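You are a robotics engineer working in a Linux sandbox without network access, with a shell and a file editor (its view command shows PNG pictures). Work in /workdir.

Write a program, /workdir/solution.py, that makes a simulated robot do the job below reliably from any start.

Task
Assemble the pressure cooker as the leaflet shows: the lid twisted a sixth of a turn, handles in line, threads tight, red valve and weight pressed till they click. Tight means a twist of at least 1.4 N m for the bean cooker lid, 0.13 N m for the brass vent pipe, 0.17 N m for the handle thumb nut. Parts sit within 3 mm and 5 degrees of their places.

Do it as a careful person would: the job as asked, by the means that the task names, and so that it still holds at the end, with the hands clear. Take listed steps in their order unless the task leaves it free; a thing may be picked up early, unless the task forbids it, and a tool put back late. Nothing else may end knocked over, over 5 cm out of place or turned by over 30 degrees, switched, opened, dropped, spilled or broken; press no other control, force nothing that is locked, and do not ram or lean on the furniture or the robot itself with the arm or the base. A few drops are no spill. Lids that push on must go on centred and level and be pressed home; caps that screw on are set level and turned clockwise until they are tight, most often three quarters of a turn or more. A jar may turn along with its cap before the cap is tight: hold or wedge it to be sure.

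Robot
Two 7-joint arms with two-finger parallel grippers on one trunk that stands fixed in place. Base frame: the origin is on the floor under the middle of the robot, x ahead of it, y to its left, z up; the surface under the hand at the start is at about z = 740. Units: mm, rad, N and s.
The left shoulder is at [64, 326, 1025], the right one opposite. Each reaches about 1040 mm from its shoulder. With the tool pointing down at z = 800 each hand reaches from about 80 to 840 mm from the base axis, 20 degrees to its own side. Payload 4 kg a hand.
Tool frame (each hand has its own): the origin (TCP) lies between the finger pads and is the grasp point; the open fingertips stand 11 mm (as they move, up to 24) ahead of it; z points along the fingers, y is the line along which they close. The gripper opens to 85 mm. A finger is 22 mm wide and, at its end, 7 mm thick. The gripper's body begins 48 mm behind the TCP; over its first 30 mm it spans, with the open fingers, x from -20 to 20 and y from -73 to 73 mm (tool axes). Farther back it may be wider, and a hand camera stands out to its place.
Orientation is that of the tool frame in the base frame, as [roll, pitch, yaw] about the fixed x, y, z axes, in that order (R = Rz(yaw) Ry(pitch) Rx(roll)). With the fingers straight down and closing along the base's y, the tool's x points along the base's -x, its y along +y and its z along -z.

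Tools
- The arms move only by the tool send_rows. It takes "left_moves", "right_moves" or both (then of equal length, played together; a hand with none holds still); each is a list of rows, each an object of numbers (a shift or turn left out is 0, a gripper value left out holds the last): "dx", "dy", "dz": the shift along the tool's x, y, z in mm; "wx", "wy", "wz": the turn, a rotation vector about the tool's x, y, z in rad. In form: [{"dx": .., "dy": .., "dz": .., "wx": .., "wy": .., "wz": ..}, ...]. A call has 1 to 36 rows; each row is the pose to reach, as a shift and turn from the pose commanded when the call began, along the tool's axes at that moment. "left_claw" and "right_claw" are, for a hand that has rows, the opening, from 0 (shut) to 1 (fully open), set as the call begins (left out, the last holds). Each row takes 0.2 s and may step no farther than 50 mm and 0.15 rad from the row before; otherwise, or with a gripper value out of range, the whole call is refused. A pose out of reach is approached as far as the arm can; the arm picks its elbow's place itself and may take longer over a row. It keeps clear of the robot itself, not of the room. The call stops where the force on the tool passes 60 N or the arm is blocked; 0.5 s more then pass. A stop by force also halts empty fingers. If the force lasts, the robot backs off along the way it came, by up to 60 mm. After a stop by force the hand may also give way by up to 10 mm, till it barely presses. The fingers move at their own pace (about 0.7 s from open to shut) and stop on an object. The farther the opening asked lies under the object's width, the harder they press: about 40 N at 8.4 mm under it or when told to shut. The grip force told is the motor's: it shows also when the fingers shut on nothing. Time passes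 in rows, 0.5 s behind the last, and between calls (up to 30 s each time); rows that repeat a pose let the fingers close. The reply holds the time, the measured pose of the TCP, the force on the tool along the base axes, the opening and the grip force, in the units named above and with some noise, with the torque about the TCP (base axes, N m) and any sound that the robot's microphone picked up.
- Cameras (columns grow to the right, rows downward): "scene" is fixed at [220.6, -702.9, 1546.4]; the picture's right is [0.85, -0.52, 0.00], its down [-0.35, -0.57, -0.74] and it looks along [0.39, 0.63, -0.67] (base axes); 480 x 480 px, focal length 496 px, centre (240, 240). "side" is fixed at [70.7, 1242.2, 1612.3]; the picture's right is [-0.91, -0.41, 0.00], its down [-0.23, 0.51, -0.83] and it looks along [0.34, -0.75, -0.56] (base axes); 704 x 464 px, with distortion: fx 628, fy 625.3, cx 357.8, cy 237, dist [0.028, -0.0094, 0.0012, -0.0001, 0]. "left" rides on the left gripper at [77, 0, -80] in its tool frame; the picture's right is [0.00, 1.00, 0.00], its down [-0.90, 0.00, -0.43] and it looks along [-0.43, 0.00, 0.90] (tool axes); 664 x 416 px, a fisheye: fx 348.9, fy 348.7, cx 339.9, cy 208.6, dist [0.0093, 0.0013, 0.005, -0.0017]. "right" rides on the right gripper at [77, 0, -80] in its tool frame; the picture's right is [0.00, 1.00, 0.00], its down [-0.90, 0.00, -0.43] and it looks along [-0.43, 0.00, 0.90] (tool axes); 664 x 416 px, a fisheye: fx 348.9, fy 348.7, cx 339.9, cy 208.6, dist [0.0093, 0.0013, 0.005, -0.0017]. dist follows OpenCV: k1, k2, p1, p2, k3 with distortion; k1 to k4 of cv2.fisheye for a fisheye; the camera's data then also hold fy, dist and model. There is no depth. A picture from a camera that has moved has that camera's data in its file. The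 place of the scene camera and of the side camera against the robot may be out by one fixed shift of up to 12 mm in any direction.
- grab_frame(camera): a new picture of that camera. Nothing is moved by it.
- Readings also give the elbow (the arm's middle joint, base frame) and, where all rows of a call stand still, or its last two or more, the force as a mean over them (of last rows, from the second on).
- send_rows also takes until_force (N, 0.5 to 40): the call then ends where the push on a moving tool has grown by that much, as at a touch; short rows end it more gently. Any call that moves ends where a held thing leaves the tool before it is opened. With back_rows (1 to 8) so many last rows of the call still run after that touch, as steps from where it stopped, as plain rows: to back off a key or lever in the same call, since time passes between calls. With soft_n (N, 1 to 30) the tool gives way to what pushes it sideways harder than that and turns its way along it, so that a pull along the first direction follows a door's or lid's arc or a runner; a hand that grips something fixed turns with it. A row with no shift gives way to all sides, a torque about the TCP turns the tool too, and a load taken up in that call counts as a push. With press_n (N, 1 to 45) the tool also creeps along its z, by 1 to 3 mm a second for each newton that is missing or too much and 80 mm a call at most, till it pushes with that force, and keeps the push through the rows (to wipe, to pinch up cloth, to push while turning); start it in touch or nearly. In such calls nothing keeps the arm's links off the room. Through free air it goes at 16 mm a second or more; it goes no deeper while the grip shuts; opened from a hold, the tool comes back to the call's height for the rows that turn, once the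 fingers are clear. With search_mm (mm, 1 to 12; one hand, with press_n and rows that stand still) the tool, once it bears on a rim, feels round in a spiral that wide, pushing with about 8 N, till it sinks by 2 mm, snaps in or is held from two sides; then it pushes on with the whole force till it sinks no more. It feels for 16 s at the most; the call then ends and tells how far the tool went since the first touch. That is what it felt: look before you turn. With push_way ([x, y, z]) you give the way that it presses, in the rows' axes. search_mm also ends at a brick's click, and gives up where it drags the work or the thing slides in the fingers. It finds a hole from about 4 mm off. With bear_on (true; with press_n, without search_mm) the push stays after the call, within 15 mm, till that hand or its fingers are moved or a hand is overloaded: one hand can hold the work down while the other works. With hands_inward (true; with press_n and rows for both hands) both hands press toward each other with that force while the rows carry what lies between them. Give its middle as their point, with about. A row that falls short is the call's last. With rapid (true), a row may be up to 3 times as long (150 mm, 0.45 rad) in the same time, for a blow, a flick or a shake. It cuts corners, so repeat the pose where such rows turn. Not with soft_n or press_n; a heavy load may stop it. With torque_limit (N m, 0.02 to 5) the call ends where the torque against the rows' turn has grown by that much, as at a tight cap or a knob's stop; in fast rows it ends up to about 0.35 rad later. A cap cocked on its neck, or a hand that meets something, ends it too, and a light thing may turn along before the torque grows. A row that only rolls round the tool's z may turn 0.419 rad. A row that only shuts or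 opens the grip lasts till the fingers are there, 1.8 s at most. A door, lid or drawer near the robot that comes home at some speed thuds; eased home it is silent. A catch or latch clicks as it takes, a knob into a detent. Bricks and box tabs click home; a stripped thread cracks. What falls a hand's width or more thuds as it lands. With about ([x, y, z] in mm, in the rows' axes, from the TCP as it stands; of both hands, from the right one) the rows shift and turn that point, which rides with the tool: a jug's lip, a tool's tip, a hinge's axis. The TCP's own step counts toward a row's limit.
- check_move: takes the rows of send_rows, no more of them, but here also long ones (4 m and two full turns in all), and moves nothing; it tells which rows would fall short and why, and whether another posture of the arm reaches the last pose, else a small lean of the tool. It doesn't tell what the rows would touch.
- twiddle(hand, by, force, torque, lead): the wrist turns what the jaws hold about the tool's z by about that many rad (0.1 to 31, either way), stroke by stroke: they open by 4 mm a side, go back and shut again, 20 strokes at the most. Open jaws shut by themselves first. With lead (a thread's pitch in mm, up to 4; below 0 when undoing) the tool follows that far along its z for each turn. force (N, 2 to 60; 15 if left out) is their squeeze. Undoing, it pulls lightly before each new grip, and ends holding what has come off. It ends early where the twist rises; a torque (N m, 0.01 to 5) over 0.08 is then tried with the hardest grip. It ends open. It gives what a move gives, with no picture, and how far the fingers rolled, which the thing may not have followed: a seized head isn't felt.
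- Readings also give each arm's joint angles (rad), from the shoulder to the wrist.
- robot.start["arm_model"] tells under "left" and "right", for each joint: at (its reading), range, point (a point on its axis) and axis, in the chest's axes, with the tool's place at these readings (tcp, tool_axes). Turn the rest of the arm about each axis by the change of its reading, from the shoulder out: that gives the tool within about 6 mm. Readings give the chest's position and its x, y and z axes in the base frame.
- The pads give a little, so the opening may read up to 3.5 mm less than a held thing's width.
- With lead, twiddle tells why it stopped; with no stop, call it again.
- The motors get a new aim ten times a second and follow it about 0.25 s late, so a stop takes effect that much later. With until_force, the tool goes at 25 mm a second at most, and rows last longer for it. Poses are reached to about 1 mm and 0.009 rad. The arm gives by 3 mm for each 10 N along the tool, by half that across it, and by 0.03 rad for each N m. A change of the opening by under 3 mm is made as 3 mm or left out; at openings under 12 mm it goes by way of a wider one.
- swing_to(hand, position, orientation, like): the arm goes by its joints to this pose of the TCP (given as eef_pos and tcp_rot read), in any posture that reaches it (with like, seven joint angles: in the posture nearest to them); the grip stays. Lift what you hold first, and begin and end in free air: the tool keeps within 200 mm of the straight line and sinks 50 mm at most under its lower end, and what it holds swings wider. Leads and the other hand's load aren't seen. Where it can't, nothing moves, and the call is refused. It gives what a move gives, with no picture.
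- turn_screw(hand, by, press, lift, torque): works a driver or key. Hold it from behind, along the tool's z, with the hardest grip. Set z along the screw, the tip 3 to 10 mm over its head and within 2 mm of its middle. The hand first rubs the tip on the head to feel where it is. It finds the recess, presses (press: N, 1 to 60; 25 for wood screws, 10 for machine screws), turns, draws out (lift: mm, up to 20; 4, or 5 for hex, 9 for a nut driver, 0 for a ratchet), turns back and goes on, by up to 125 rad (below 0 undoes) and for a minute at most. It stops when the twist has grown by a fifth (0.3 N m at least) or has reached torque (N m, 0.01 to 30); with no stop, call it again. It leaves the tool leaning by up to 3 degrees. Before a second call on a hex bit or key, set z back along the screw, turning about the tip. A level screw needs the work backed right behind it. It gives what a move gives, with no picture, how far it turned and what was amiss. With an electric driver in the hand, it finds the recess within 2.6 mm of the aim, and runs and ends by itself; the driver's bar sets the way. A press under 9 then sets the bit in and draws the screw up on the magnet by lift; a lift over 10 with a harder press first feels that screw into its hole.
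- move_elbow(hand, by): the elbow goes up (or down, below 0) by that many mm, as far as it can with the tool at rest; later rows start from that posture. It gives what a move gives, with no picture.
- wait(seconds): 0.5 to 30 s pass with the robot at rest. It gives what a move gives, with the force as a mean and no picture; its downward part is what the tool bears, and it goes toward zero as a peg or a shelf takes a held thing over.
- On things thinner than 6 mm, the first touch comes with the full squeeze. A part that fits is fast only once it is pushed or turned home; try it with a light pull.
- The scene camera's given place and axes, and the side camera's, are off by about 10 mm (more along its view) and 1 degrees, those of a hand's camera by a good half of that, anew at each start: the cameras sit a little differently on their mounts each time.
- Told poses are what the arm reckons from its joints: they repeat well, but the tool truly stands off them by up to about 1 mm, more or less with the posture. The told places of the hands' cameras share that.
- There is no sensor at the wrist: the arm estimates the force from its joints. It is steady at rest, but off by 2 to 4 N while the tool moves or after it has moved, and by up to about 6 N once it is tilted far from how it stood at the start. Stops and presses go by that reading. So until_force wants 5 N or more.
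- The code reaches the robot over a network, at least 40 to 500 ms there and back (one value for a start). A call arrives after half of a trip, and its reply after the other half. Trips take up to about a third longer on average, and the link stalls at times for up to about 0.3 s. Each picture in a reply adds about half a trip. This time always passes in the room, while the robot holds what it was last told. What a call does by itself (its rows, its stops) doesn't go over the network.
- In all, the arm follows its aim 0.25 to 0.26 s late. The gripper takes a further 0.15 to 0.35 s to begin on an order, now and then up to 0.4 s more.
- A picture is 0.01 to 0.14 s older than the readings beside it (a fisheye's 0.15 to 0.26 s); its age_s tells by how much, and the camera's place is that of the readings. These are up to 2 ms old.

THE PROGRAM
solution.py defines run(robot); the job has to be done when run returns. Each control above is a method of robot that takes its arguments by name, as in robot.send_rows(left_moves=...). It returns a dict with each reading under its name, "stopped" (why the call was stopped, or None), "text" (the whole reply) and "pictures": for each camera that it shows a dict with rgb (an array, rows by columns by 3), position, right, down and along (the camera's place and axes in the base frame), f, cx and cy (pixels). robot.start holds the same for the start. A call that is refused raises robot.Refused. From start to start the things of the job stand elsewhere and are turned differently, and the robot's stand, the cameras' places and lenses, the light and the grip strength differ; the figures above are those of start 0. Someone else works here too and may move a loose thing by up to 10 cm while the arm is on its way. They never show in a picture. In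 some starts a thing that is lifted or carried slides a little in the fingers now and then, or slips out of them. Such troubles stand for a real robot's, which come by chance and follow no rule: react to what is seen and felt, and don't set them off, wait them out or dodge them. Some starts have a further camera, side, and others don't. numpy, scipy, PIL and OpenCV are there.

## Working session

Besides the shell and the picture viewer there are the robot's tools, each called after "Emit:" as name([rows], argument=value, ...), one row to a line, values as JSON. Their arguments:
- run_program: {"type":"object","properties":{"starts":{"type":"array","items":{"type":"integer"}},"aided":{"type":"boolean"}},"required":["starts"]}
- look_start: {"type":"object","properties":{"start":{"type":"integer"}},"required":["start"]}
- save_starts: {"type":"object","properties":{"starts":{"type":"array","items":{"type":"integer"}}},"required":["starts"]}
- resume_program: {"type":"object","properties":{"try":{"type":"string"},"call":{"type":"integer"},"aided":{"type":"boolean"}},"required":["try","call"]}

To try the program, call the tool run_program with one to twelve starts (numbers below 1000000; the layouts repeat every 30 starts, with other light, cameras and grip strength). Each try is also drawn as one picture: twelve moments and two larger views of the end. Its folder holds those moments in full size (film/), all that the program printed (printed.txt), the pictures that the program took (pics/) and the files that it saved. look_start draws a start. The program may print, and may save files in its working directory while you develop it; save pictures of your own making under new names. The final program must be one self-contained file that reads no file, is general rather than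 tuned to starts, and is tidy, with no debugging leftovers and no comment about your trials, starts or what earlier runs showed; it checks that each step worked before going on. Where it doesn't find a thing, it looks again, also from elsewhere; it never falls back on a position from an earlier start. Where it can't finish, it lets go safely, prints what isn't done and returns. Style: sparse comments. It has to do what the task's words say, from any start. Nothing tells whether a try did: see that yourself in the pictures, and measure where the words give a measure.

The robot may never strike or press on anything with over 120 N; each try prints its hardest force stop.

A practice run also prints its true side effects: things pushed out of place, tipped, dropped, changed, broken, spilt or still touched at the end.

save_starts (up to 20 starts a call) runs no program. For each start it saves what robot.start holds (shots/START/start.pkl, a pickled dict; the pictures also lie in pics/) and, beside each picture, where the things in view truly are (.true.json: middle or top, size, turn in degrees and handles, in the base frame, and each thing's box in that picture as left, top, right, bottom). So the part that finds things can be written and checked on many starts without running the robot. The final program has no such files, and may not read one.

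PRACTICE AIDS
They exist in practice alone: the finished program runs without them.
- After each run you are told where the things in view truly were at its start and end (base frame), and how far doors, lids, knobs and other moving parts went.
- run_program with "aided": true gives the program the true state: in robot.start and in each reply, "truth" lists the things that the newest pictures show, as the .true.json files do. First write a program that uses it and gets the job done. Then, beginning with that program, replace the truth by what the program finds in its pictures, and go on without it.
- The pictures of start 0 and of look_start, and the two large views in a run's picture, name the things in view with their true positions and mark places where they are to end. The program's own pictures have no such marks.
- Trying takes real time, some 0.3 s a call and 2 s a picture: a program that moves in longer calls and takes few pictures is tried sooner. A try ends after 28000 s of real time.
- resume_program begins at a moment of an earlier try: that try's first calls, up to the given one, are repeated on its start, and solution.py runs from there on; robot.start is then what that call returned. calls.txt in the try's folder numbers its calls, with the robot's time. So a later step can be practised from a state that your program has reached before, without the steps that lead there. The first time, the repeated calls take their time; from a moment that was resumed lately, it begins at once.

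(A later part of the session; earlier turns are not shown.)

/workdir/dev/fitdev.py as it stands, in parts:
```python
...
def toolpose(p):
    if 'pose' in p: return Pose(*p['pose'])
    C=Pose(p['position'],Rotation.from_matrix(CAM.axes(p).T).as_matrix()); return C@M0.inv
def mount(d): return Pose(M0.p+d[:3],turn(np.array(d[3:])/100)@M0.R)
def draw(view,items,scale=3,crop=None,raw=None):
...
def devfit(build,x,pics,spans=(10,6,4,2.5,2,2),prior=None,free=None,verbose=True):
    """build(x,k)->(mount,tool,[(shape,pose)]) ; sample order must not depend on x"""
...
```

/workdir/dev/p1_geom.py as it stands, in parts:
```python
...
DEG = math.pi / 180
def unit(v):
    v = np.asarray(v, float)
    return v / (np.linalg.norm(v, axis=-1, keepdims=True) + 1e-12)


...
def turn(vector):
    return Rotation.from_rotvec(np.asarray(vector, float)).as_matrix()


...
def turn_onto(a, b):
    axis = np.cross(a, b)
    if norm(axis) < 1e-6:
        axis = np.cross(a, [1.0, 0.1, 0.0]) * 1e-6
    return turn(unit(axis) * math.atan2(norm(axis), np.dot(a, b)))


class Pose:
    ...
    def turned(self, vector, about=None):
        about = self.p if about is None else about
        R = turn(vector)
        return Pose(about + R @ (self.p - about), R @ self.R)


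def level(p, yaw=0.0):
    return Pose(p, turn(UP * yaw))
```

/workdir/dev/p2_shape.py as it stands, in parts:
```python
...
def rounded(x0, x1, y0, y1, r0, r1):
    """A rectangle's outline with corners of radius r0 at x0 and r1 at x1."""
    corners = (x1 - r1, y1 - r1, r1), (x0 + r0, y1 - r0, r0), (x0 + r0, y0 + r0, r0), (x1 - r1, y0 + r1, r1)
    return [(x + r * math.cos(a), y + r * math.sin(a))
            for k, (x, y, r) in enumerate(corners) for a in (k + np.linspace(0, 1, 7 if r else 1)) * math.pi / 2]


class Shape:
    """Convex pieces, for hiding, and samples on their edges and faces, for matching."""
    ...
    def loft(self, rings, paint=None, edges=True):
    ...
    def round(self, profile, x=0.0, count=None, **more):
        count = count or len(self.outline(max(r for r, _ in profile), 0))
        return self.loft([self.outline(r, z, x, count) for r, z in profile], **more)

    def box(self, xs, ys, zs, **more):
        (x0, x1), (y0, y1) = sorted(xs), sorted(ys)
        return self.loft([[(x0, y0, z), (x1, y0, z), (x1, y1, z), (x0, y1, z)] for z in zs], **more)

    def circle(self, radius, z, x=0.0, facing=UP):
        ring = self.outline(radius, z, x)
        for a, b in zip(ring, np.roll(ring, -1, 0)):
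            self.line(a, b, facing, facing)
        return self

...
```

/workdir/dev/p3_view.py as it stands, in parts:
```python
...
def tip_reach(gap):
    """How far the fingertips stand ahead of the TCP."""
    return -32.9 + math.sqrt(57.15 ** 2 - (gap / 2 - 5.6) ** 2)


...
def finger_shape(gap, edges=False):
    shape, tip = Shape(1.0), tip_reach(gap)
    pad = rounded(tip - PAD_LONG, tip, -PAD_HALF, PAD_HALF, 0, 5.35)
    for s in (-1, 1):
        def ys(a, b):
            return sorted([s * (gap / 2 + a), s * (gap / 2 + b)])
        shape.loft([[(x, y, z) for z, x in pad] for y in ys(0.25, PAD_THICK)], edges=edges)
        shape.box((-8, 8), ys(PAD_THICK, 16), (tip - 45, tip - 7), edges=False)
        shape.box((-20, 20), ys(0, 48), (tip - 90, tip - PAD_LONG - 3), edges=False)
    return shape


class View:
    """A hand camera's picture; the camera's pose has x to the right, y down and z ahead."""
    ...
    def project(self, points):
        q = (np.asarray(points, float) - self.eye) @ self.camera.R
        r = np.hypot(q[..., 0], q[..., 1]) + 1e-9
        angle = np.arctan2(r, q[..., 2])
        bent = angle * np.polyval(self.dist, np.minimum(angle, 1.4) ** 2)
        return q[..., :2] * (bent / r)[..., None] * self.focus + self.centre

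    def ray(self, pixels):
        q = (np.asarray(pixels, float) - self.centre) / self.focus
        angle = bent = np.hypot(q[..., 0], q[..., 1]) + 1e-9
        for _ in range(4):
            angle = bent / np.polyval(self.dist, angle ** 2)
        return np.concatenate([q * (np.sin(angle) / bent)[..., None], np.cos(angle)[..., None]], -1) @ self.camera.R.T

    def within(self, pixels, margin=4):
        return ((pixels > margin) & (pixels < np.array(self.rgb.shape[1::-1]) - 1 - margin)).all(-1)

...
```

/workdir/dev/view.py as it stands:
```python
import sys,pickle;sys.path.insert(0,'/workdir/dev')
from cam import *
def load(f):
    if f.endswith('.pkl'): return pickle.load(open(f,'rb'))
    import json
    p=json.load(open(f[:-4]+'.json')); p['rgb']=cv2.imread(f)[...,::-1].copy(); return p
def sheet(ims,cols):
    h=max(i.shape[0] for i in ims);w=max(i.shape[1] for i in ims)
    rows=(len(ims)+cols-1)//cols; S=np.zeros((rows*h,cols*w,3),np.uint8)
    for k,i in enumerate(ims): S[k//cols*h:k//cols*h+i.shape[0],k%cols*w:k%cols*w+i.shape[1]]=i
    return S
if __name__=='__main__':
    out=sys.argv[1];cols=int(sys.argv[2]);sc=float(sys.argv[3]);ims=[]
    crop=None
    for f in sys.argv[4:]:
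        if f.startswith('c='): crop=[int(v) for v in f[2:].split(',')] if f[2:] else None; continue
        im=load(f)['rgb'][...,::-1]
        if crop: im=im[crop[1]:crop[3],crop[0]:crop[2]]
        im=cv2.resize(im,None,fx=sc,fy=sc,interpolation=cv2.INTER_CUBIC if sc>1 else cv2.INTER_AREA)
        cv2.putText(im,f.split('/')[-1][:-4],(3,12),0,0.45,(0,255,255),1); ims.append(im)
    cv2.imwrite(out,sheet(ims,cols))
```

```bash
cd /workdir; cat > dev/c4.py <<'E'
exec(open('/workdir/dev/fitdev.py').read())
res=pickle.load(open('dev/mounts.pkl','rb'))
View.shows=lambda self,p,g=0:self.within(self.project(p))
@functools.lru_cache(500)
def pads(gap,dt,thick,half,dy,r,long):
    sh=Shape(1.0); tip=tip_reach(gap)+dt
    for s in (-1,1):
        sh.loft([[(x,y,z) for z,x in rounded(tip-long,tip,-half,half,0,r)] for y in sorted([s*(gap/2+dy),s*(gap/2+thick)])])
        sh.box((-8,8),sorted([s*(gap/2+thick),s*(gap/2+16)]),(tip-45,tip-7),edges=False)
        sh.box((-20,20),sorted([s*gap/2,s*(gap/2+48)]),(tip-90,tip-40),edges=False)
    rows=np.array(sh.rows); rows[:,12]=0; sh.rows=rows[rows[:,2]>tip-long+4]; return sh
keys=list(res); use=(0,2)
pics=[load(f'runs/008_start{s}/{h}_f{i}.pkl') for s,h in keys for i in use]
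x0=np.r_[0,0,6.85,11.05,.25,5.35,0.25,np.zeros(24)]
def build(x,k):
    j=k//2; m=res[keys[j]].copy(); m[:3]+=x[7+3*j:10+3*j]
    return mount(m),Pose(),[(pads(pics[k]['gap'],x[k%2],x[2]+(x[6]-x[4])*(k%2),x[3],x[4] if k%2==0 else x[6],x[5],37.7),Pose())]
x=devfit(build,x0,pics,spans=(3,2,2),prior=[1,1,1,.3,1,1,1]+[.1,.3,.1]*8)
print(x[:7]);print(x[7:].reshape(8,3))
g=x[:7];D=[]
for j,key in enumerate(keys):
    pp=pics[2*j:2*j+2]; m=res[key]
    def b2(y,k): return mount(y),Pose(),build(x,2*j+k)[2]
    y=devfit(b2,m,pp,spans=(3,2,2),prior=[8]*3+[1]*3,verbose=False)
    E=mount(m)@mount(y).inv; d=np.r_[y[3:]-m[3:],E([0,0,20])-[0,0,20],E([0,0,80])-[0,0,80]]; D.append(d); print(key,d)
print(np.mean(D,0),np.std(D,0))
E
time python3 dev/c4.py
```

```text
score 0.79 rms 0.32 per view [0.82 0.81 0.89 0.83 0.73 0.78 0.49 0.62 0.78 0.78 0.74 0.89 0.89 0.89 0.79 0.83]
[-0.17 -0.2   7.   11.01  0.41  5.28  0.25]
[[ 0.21 -0.5  -0.03]
 [ 0.23  0.06 -0.08]
 [ 0.03 -0.14 -0.3 ]
 [-0.13 -0.52 -0.08]
 [-0.16 -0.28 -0.18]
 [-0.13 -0.54  0.34]
 [ 0.12 -0.4   0.07]
 [-0.2  -0.18  0.26]]
(0, 'right') [-0.08 -0.18 -0.23 -0.22  0.53  0.08 -0.11  0.48  0.08]
(0, 'left') [-0.05  0.38 -0.03 -0.41 -0.07  0.25 -0.64 -0.1   0.25]
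(1, 'right') [-0.02  0.62 -0.26 -0.25  0.18  0.9  -0.62  0.17  0.9 ]
(1, 'left') [-0.55  0.19 -0.41  0.15  0.47  1.5   0.04  0.14  1.5 ]
(4, 'right') [ 0.15  0.54 -0.2   0.02  0.34  0.54 -0.31  0.43  0.54]
(4, 'left') [-0.18  0.06 -0.27  0.23  0.57 -0.81  0.2   0.46 -0.81]
(7, 'right') [-0.05  0.46 -0.13 -0.25  0.41 -0.08 -0.53  0.37 -0.08]
(7, 'left') [-0.13  0.13  0.13  0.3   0.14 -0.62  0.22  0.06 -0.62]
[-0.11  0.28 -0.18 -0.05  0.32  0.22 -0.22  0.25  0.22] [0.19 0.26 0.15 0.25 0.21 0.71 0.33 0.2  0.71]
real	0m2.294s
user	0m2.689s
sys	0m0.104s
```

```bash
cd /workdir; sed -i 's/^PAD_HALF, PAD_THICK, PAD_LONG = .*/PAD_HALF, PAD_THICK, PAD_LONG = 11.0, 6.95, 37.7/; s/return -32.9 + math/return -33.05 + math/; s/ys(0.25, PAD_THICK)/ys(0.35, PAD_THICK)/' dev/p3_view.py
cat > dev/g1.py <<'E'
exec(open('/workdir/dev/fitdev.py').read())
res=pickle.load(open('dev/mounts.pkl','rb'))
def V(n,h='left'):
    p=load(f'runs/005_start0/{n}.pkl'); t=toolpose(p); t.p-=([0.3,0.7,-1.5] if h=='left' else [-.3,.6,.2]); return View(p,t,mount(res[0,h]),85.3)
def tri(*obs):
    A=np.zeros((3,3));b=np.zeros(3)
    for v,uv in obs:
        d=v.ray(np.array(uv)/1.15);M=np.eye(3)-np.outer(d,d);A+=M;b+=M@v.eye
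    return np.linalg.solve(A,b)
if __name__=='__main__':
    a,b,c,d=V('lid2'),V('lid3'),V('lid4'),V('lid1')
    L=level([656.5,508.7,740],-107*DEG).inv
    o=lambda x,y:(x,y-478); p=lambda x,y:(x-764,y-478); q=lambda x,y:(x,y-956); r=lambda x,y:(x-764,y)
    for n,ob in dict(brass=[(a,o(345,728)),(b,p(1115,757)),(c,q(579,1212))],sock=[(a,o(475,750)),(b,p(1238,732)),(c,q(663,1183))],studtop=[(a,o(147,683)),(b,p(939,769)),(c,q(417,1240))],
      studb=[(a,o(183,665)),(b,p(951,712)),(c,q(415,1177))],pin=[(a,o(66,640)),(b,p(843,727)),(c,q(278,1204))],pinb=[(a,o(82,636)),(c,q(280,1179))],boss=[(a,o(349,716)),(c,q(573,1186))],
      c1=[(a,o(45,604)),(d,r(995,164))],c2=[(a,o(42,640)),(d,r(988,204))],c3=[(a,o(236,655)),(d,r(1231,228))],c4=[(a,o(229,698)),(d,r(1221,268))]).items(): print(n,L(tri(*ob)))
E
python3 dev/g1.py
```

```text
brass [-0.33 -0.03 54.8 ]
sock [-54.72  -0.3   40.09]
studtop [74.66  0.2  65.87]
studb [74.86 -0.07 37.4 ]
pin [134.37   0.29  49.19]
pinb [135.29   1.02  36.24]
boss [-0.28  0.26 41.2 ]
c1 [165.15  -9.26  35.37]
c2 [164.73   9.58  36.72]
c3 [52.04 -9.4  34.5 ]
c4 [50.79  9.22 37.71]
```

```bash
cd /workdir; cat > dev/g2.py <<'E'
exec(open('/workdir/dev/g1.py').read().split("if __name__")[0])
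def fitgeo(names,h,mk,par,pose0,fixed=(),spans=(5,3,2,2),out='v/a.png',cols=2,size=750,show=None,run=None):
    keys=list(par); 
    if run: pics=[load(f'{run}/{n}.pkl') for n in names]; tools=[toolpose(p) for p in pics]
    else: pics=[load(f'runs/005_start0/{n}.pkl') for n in names]; tools=[V(n,h).tool for n in names]
    x0=np.r_[[par[k] for k in keys],np.zeros(6)]
    mkc=functools.lru_cache(200)(lambda t:mk(**dict(zip(keys,t))))
    def build(x,k): return mount(res[0,h]),tools[k],[(mkc(tuple(x[:-6])),(pose0+x[-6:-3]).turned(x[-3:]/100))]
    prior=[.001 if k in fixed else 1.5 for k in keys]+[3,3,.001 if 'z' in fixed else 1]+([.001,.001,3] if 'tilt' in fixed else [5,5,5])
    x=devfit(build,x0,pics,spans=spans,prior=prior)
    print({k:round(float(v),2) for k,v in zip(keys,x)},x[-6:])
    cv2.imwrite(out,sheet([draw(View(pics[k],tools[k],mount(res[0,h]),85.3),build(x,k)[2],size) for k in show or range(len(pics))],cols))
if __name__=='__main__':
    def lid(R,hs,rb,zb,rs,zs,xk,rk,zk,rh,x0,x1,w,zp,t,xs,r2,z2,xp,r3,z3):
        s=Shape(2.0)
        s.round([(R,0),(R,hs)],count=96); s.round([(R-1,hs),(80,hs+7.5),(50,hs+13),(10,hs+16)],edges=False,count=32)
        s.round([(rb,30),(rb,zb)],count=32).round([(rs,zb),(rs,zs)],count=20).round([(rk,26),(rk,zk)],xk,count=24).circle(rh,zk,xk)
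        s.box((x0,x1),(-w,w),(zp-t,zp)).round([(r2,zp),(r2,z2)],xs,count=20).round([(r3,zp),(r3,z3)],xp,count=20)
        return s
    fitgeo([f'lid{i}' for i in range(6)],'left',lid,dict(R=107,hs=17,rb=15,zb=41,rs=4,zs=55,xk=-55,rk=10,zk=40,rh=5,x0=51,x1=165,w=10.5,zp=37,t=3,xs=75,r2=3,z2=66,xp=135,r3=3,z3=49),level([656.5,508.7,740],-107*DEG),fixed=('z','tilt'),show=(2,3,4,5))
E
python3 dev/g2.py
```

```text
score 0.47 rms 0.47 per view [0.45 0.53 0.46 0.5  0.46 0.4 ]
{'R': 106.33, 'hs': 17.0, 'rb': 14.01, 'zb': 42.63, 'rs': 3.36, 'zs': 55.19, 'xk': -55.39, 'rk': 10.49, 'zk': 39.67, 'rh': 5.02, 'x0': 52.6, 'x1': 164.91, 'w': 10.5, 'zp': 36.37, 't': 1.22, 'xs': 74.85, 'r2': 2.79, 'z2': 66.2, 'xp': 135.31, 'r3': 2.9, 'z3': 49.27} [ 0.22 -0.19 -0.   -0.    0.    0.31]
```

View /workdir/v/a.png

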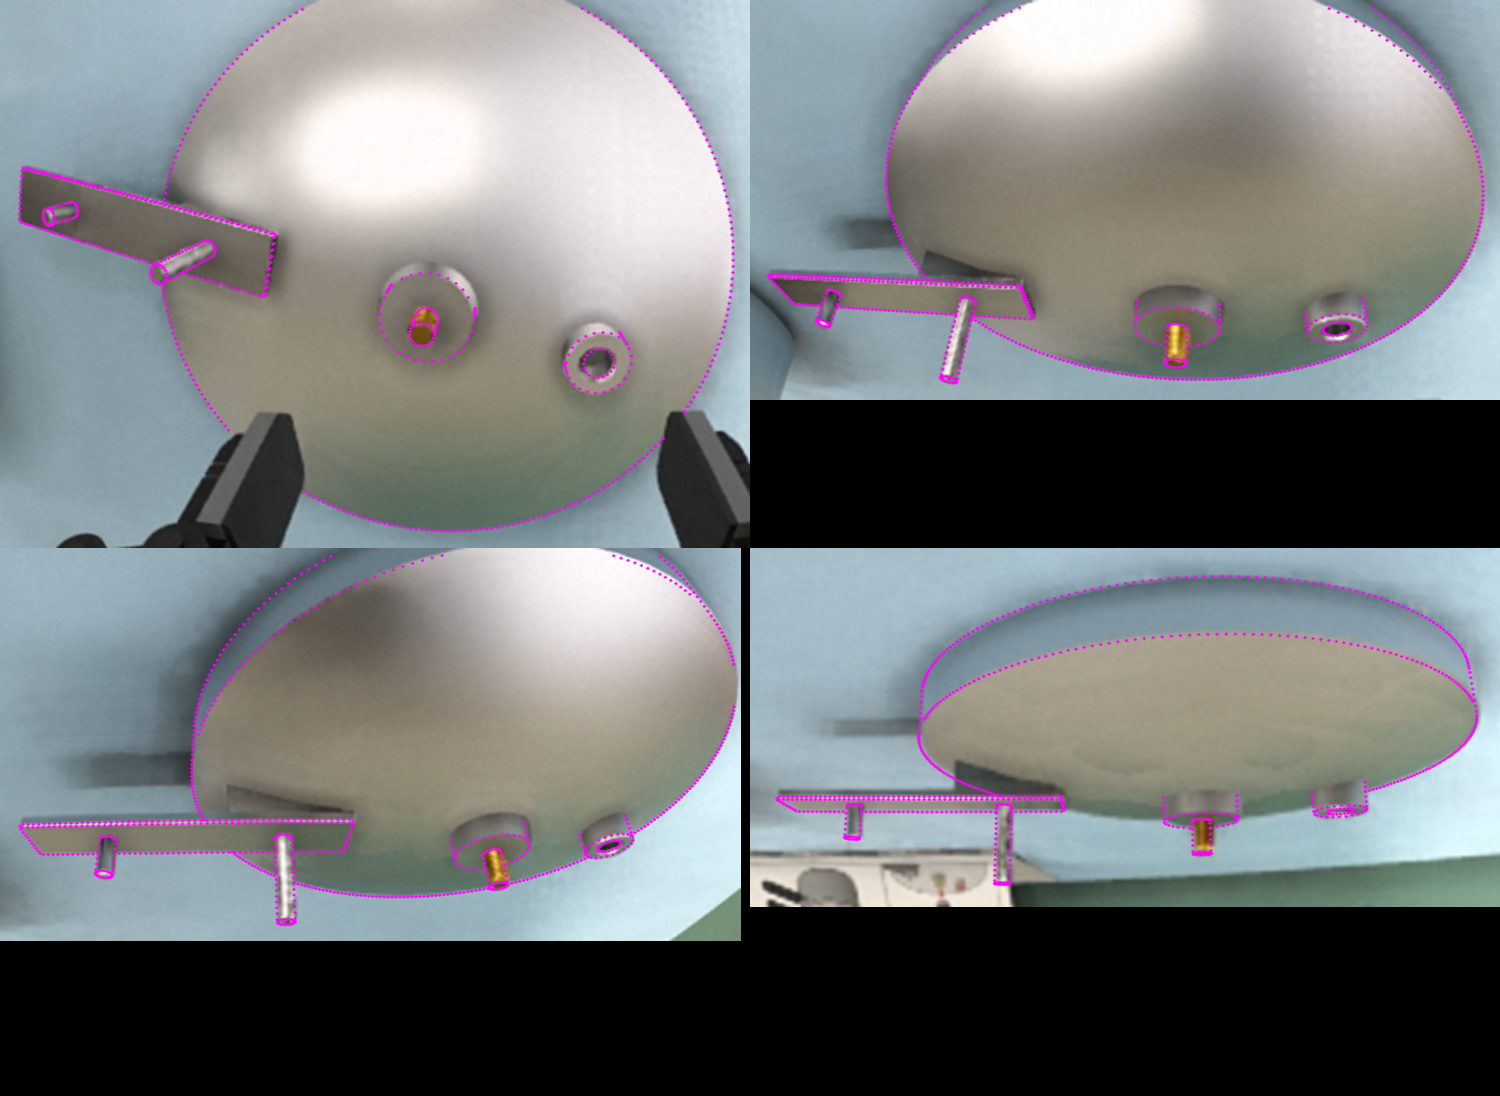

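```bash
cd /workdir; cat > dev/g3.py <<'E'
exec(open('/workdir/dev/g2.py').read().split("if __name__=='__main__':\n    def lid")[0])
def pot(R,H,Rl,ri,zl,zf,rb,x0,x1,w,zt,zb):
    s=Shape(3.0)
    s.round([(R,zf),(R,H)],count=96).circle(Rl,H).circle(ri,zl).round([(rb,4),(rb,zf)],count=64)
    s.pieces=s.pieces[1:]; s.pieces=[]
    s.loft([[(x,y,z) for x,y in rounded(x0,x1,-w,w,4,9)] for z in (zb,zt)])
    rows=np.array(s.rows); return s
fitgeo([f'pot{i}' for i in range(4)],'left',pot,dict(R=102,H=123,Rl=99.5,ri=87,zl=117,zf=113,rb=89,x0=112,x1=245,w=15,zt=105,zb=87),level([632,157,740],-82*DEG),fixed=('z','tilt'),spans=(8,5,3,2,2))
def han(x0,x1,w,h,r0,r1,h0,h1,ra,rb):
    s=Shape(2.0); s.loft([[(x,y,z) for x,y in rounded(x0,x1,-w,w,r0,r1)] for z in (0,h)]).circle(ra,h,h0).circle(rb,h,h1); return s
fitgeo(['han0','han1'],'left',han,dict(x0=-15,x1=172,w=15,h=18,r0=6,r1=9,h0=0,h1=60,ra=3.6,rb=3.6),level(np.array([444,255,740])-78.5*way(78*DEG),78*DEG),fixed=('z','tilt','h0'),out='v/b.png',spans=(8,5,3,2,2))
E
python3 dev/g3.py
```

```text
score 0.54 rms 0.37 per view [0.69 0.6  0.36 0.49]
{'R': 102.23, 'H': 123.4, 'Rl': 99.05, 'ri': 86.88, 'zl': 117.51, 'zf': 117.49, 'rb': 86.87, 'x0': 113.01, 'x1': 243.82, 'w': 13.65, 'zt': 101.22, 'zb': 85.09} [ 1.55 -0.75 -0.   -0.    0.   -0.82]
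score 0.68 rms 0.31 per view [0.68 0.68]
{'x0': -16.66, 'x1': 170.58, 'w': 14.73, 'h': 18.51, 'r0': 7.07, 'r1': 10.44, 'h0': 0.0, 'h1': 60.39, 'ra': 3.46, 'rb': 3.53} [ 1.29  1.3   0.    0.   -0.   -0.69]
```

View /workdir/v/a.png

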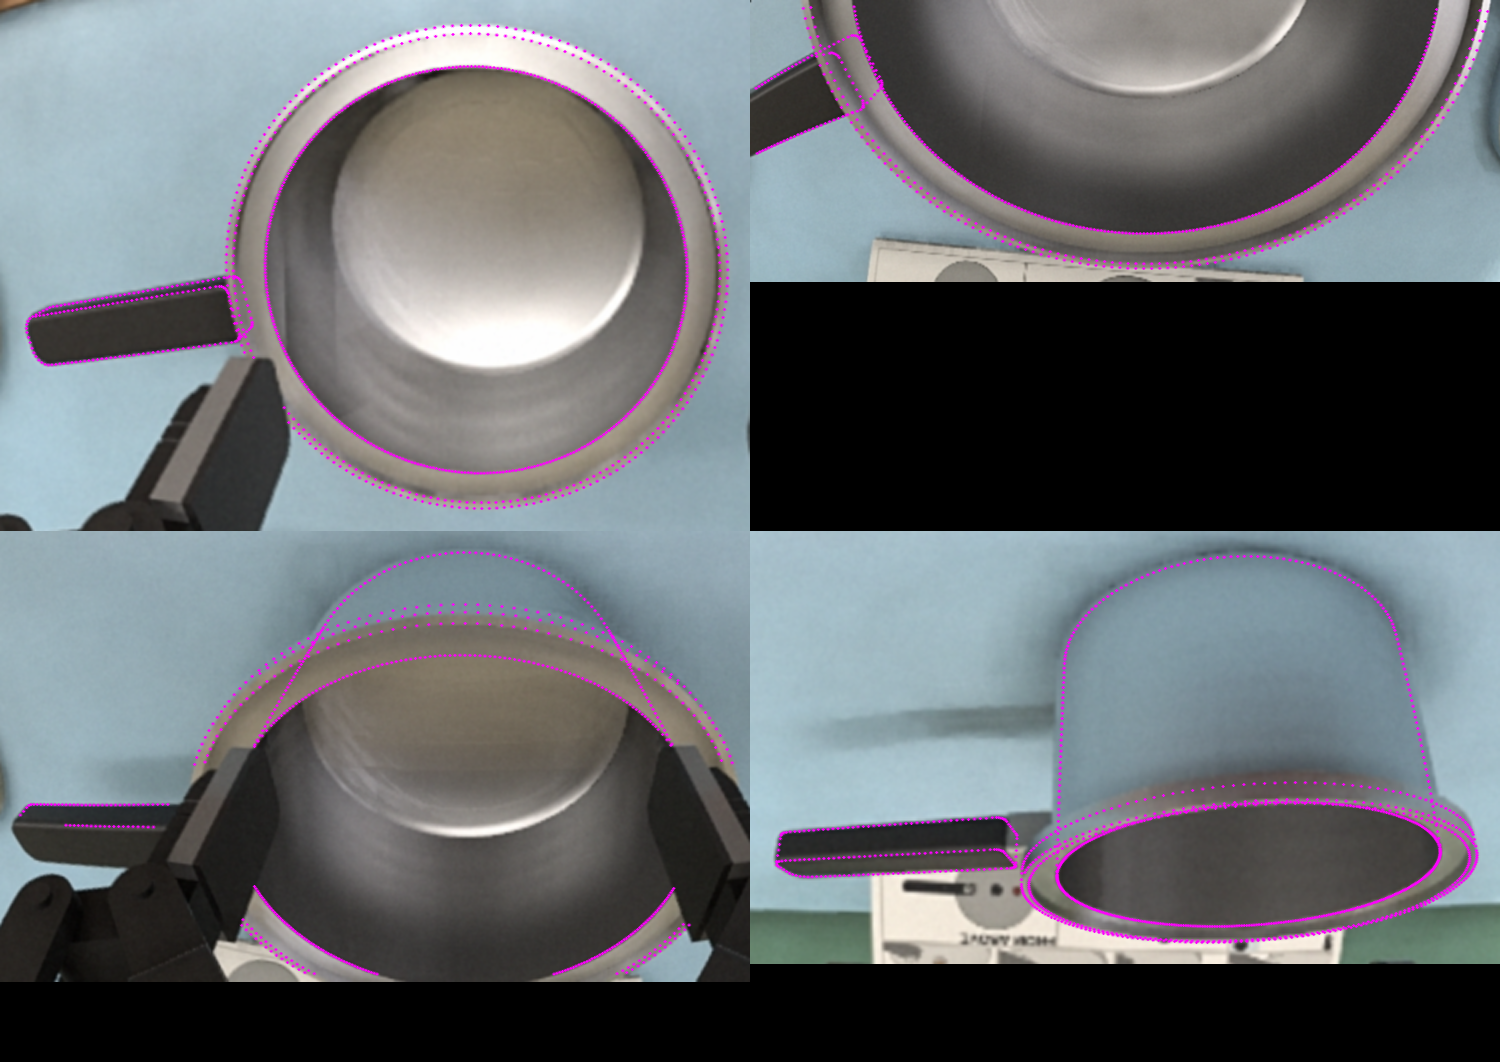

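View /workdir/v/b.png

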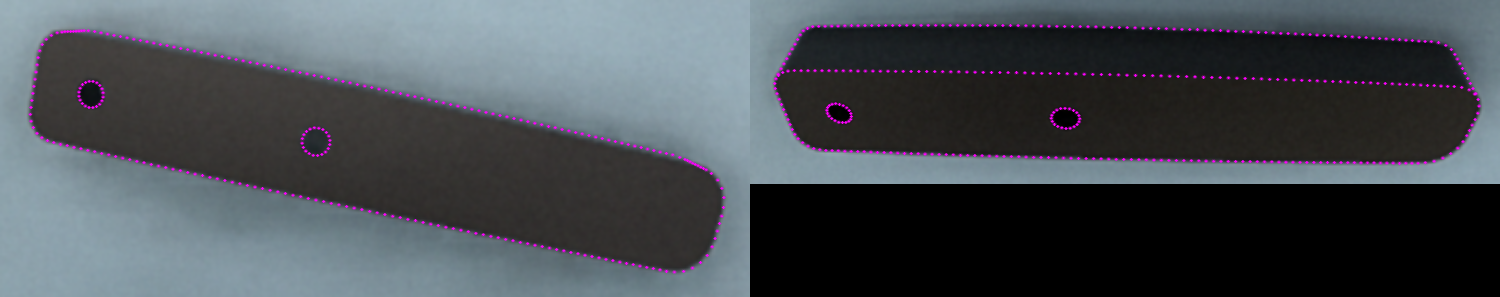

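```bash
cd /workdir; cat > dev/g4.py <<'E'
exec(open('/workdir/dev/g2.py').read().split("if __name__=='__main__':\n    def lid")[0])
def axpose(c,a,h,roll=0):
    R=turn_onto(UP,unit(a))@turn(UP*roll); return Pose(np.array(c)-R[:,2]*h,R)
a,b,c=[V(f'wgt{i}','right') for i in range(3)]
f=lambda x,y,k:np.array([(x-520*k)/2+210,(y-440)/2+100])*1.15
hole=tri((a,f(439,655,0)),(b,f(766,655,1))); print(hole, hole-[642,-290,759])
tip=tri((a,f(146,858,0)),(b,f(893,775,1))); print(tip,tip-[700,-346,749])
def wgt(rs,z1,rb,z2,rt,H,rh,rc):
    return Shape(1.2).round([(rs,0),(rs,z1)],count=40).round([(rb,z1),(rb,z2),(rt,H)],count=40).circle(rc,0,facing=-UP)
fitgeo(['wgt0','wgt1','wgt2'],'right',wgt,dict(rs=13.5,z1=15,rb=16,z2=28,rt=12,H=32,rh=4.5,rc=6),axpose([642,-290,759],[642,-290,759]-hole,16),fixed=('H','rh'),cols=3,size=400,out='v/1.png',spans=(8,5,3,2,2))
def pipe(af,z1,r,z2,rt,H):
    return Shape(1.2).round([(af,0),(af,z1)],count=6).round([(r,z1),(r,z2),(rt,H)],count=20)
d=unit(at(tip-[700,-346,749],0)); R=np.c_[UP,np.cross(d,UP),d]
fitgeo(['wgt0','wgt1'],'right',pipe,dict(af=9.5,z1=16,r=3.8,z2=33,rt=2.5,H=36),Pose([700,-346,749.5]-18*d,R),fixed=('H',),cols=3,size=400,out='v/2.png',spans=(8,5,3,2,2))
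def red(rs,z1,rb,z2,rt,H):
    return Shape(1.2).round([(rs,0),(rs,z1)],count=20).round([(rb,z1),(rb,z2),(rt,H)],count=32)
fitgeo(['red0'],'right',red,dict(rs=4,z1=6,rb=9,z2=18,rt=7,H=20),level([585,-384,740]),fixed=('H','z','tilt'),cols=1,size=400,out='v/3.png',spans=(8,5,3,2,2))
def wash(r,h,ri):
    return Shape(1.2).round([(r,0),(r,h)],count=32).circle(ri,h)
fitgeo(['brd0','brd1'],'right',wash,dict(r=11.5,h=3,ri=4.5),level([437,-97,758]),fixed=('tilt',),cols=2,size=400,out='v/4.png',spans=(8,5,3,2,2))
fitgeo(['brd0','brd1'],'right',wash,dict(r=12,h=12,ri=3),level([467,-173,750]),fixed=('tilt','z'),cols=2,size=400,out='v/5.png',spans=(8,5,3,2,2))
I=[cv2.imread(f'v/{i}.png') for i in range(1,6)]
S=np.zeros((1200,1600,3),np.uint8)
for im,(y,x) in zip(I,[(0,0),(400,0),(0,1200),(800,0),(800,800)]): im=im[:400,:1600-x]; S[y:y+im.shape[0],x:x+im.shape[1]]=im
cv2.imwrite('v/a.png',S)
E
python3 dev/g4.py
```

```text
[ 643.02 -277.01  771.72] [ 1.02 12.99 12.72]
[ 711.05 -331.85  751.12] [11.05 14.15  2.12]
score 0.48 rms 0.43 per view [0.56 0.57 0.24]
{'rs': 13.4, 'z1': 13.32, 'rb': 15.61, 'z2': 27.9, 'rt': 10.28, 'H': 32.0, 'rh': 4.5, 'rc': 4.25} [ 0.27  1.    1.24  0.87  3.56 -3.48]
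score 0.45 rms 0.32 per view [0.44 0.47]
{'af': 9.41, 'z1': 14.01, 'r': 3.65, 'z2': 33.99, 'rt': 1.7, 'H': 36.0} [-1.93  1.72  1.09 -0.54 -1.03 -9.29]
score 0.49 rms 0.34 per view [0.49]
{'rs': 2.46, 'z1': 8.61, 'rb': 8.79, 'z2': 18.21, 'rt': 8.1, 'H': 20.0} [-0.96  0.69 -0.   -0.   -0.   -0.09]
score 0.39 rms 0.42 per view [0.45 0.33]
{'r': 11.25, 'h': 3.0, 'ri': 4.49} [0.56 0.65 0.02 0.   0.   0.23]
score 0.51 rms 0.36 per view [0.46 0.56]
{'r': 12.07, 'h': 12.1, 'ri': 2.97} [-0.04  0.35  0.    0.    0.   -0.1 ]
```

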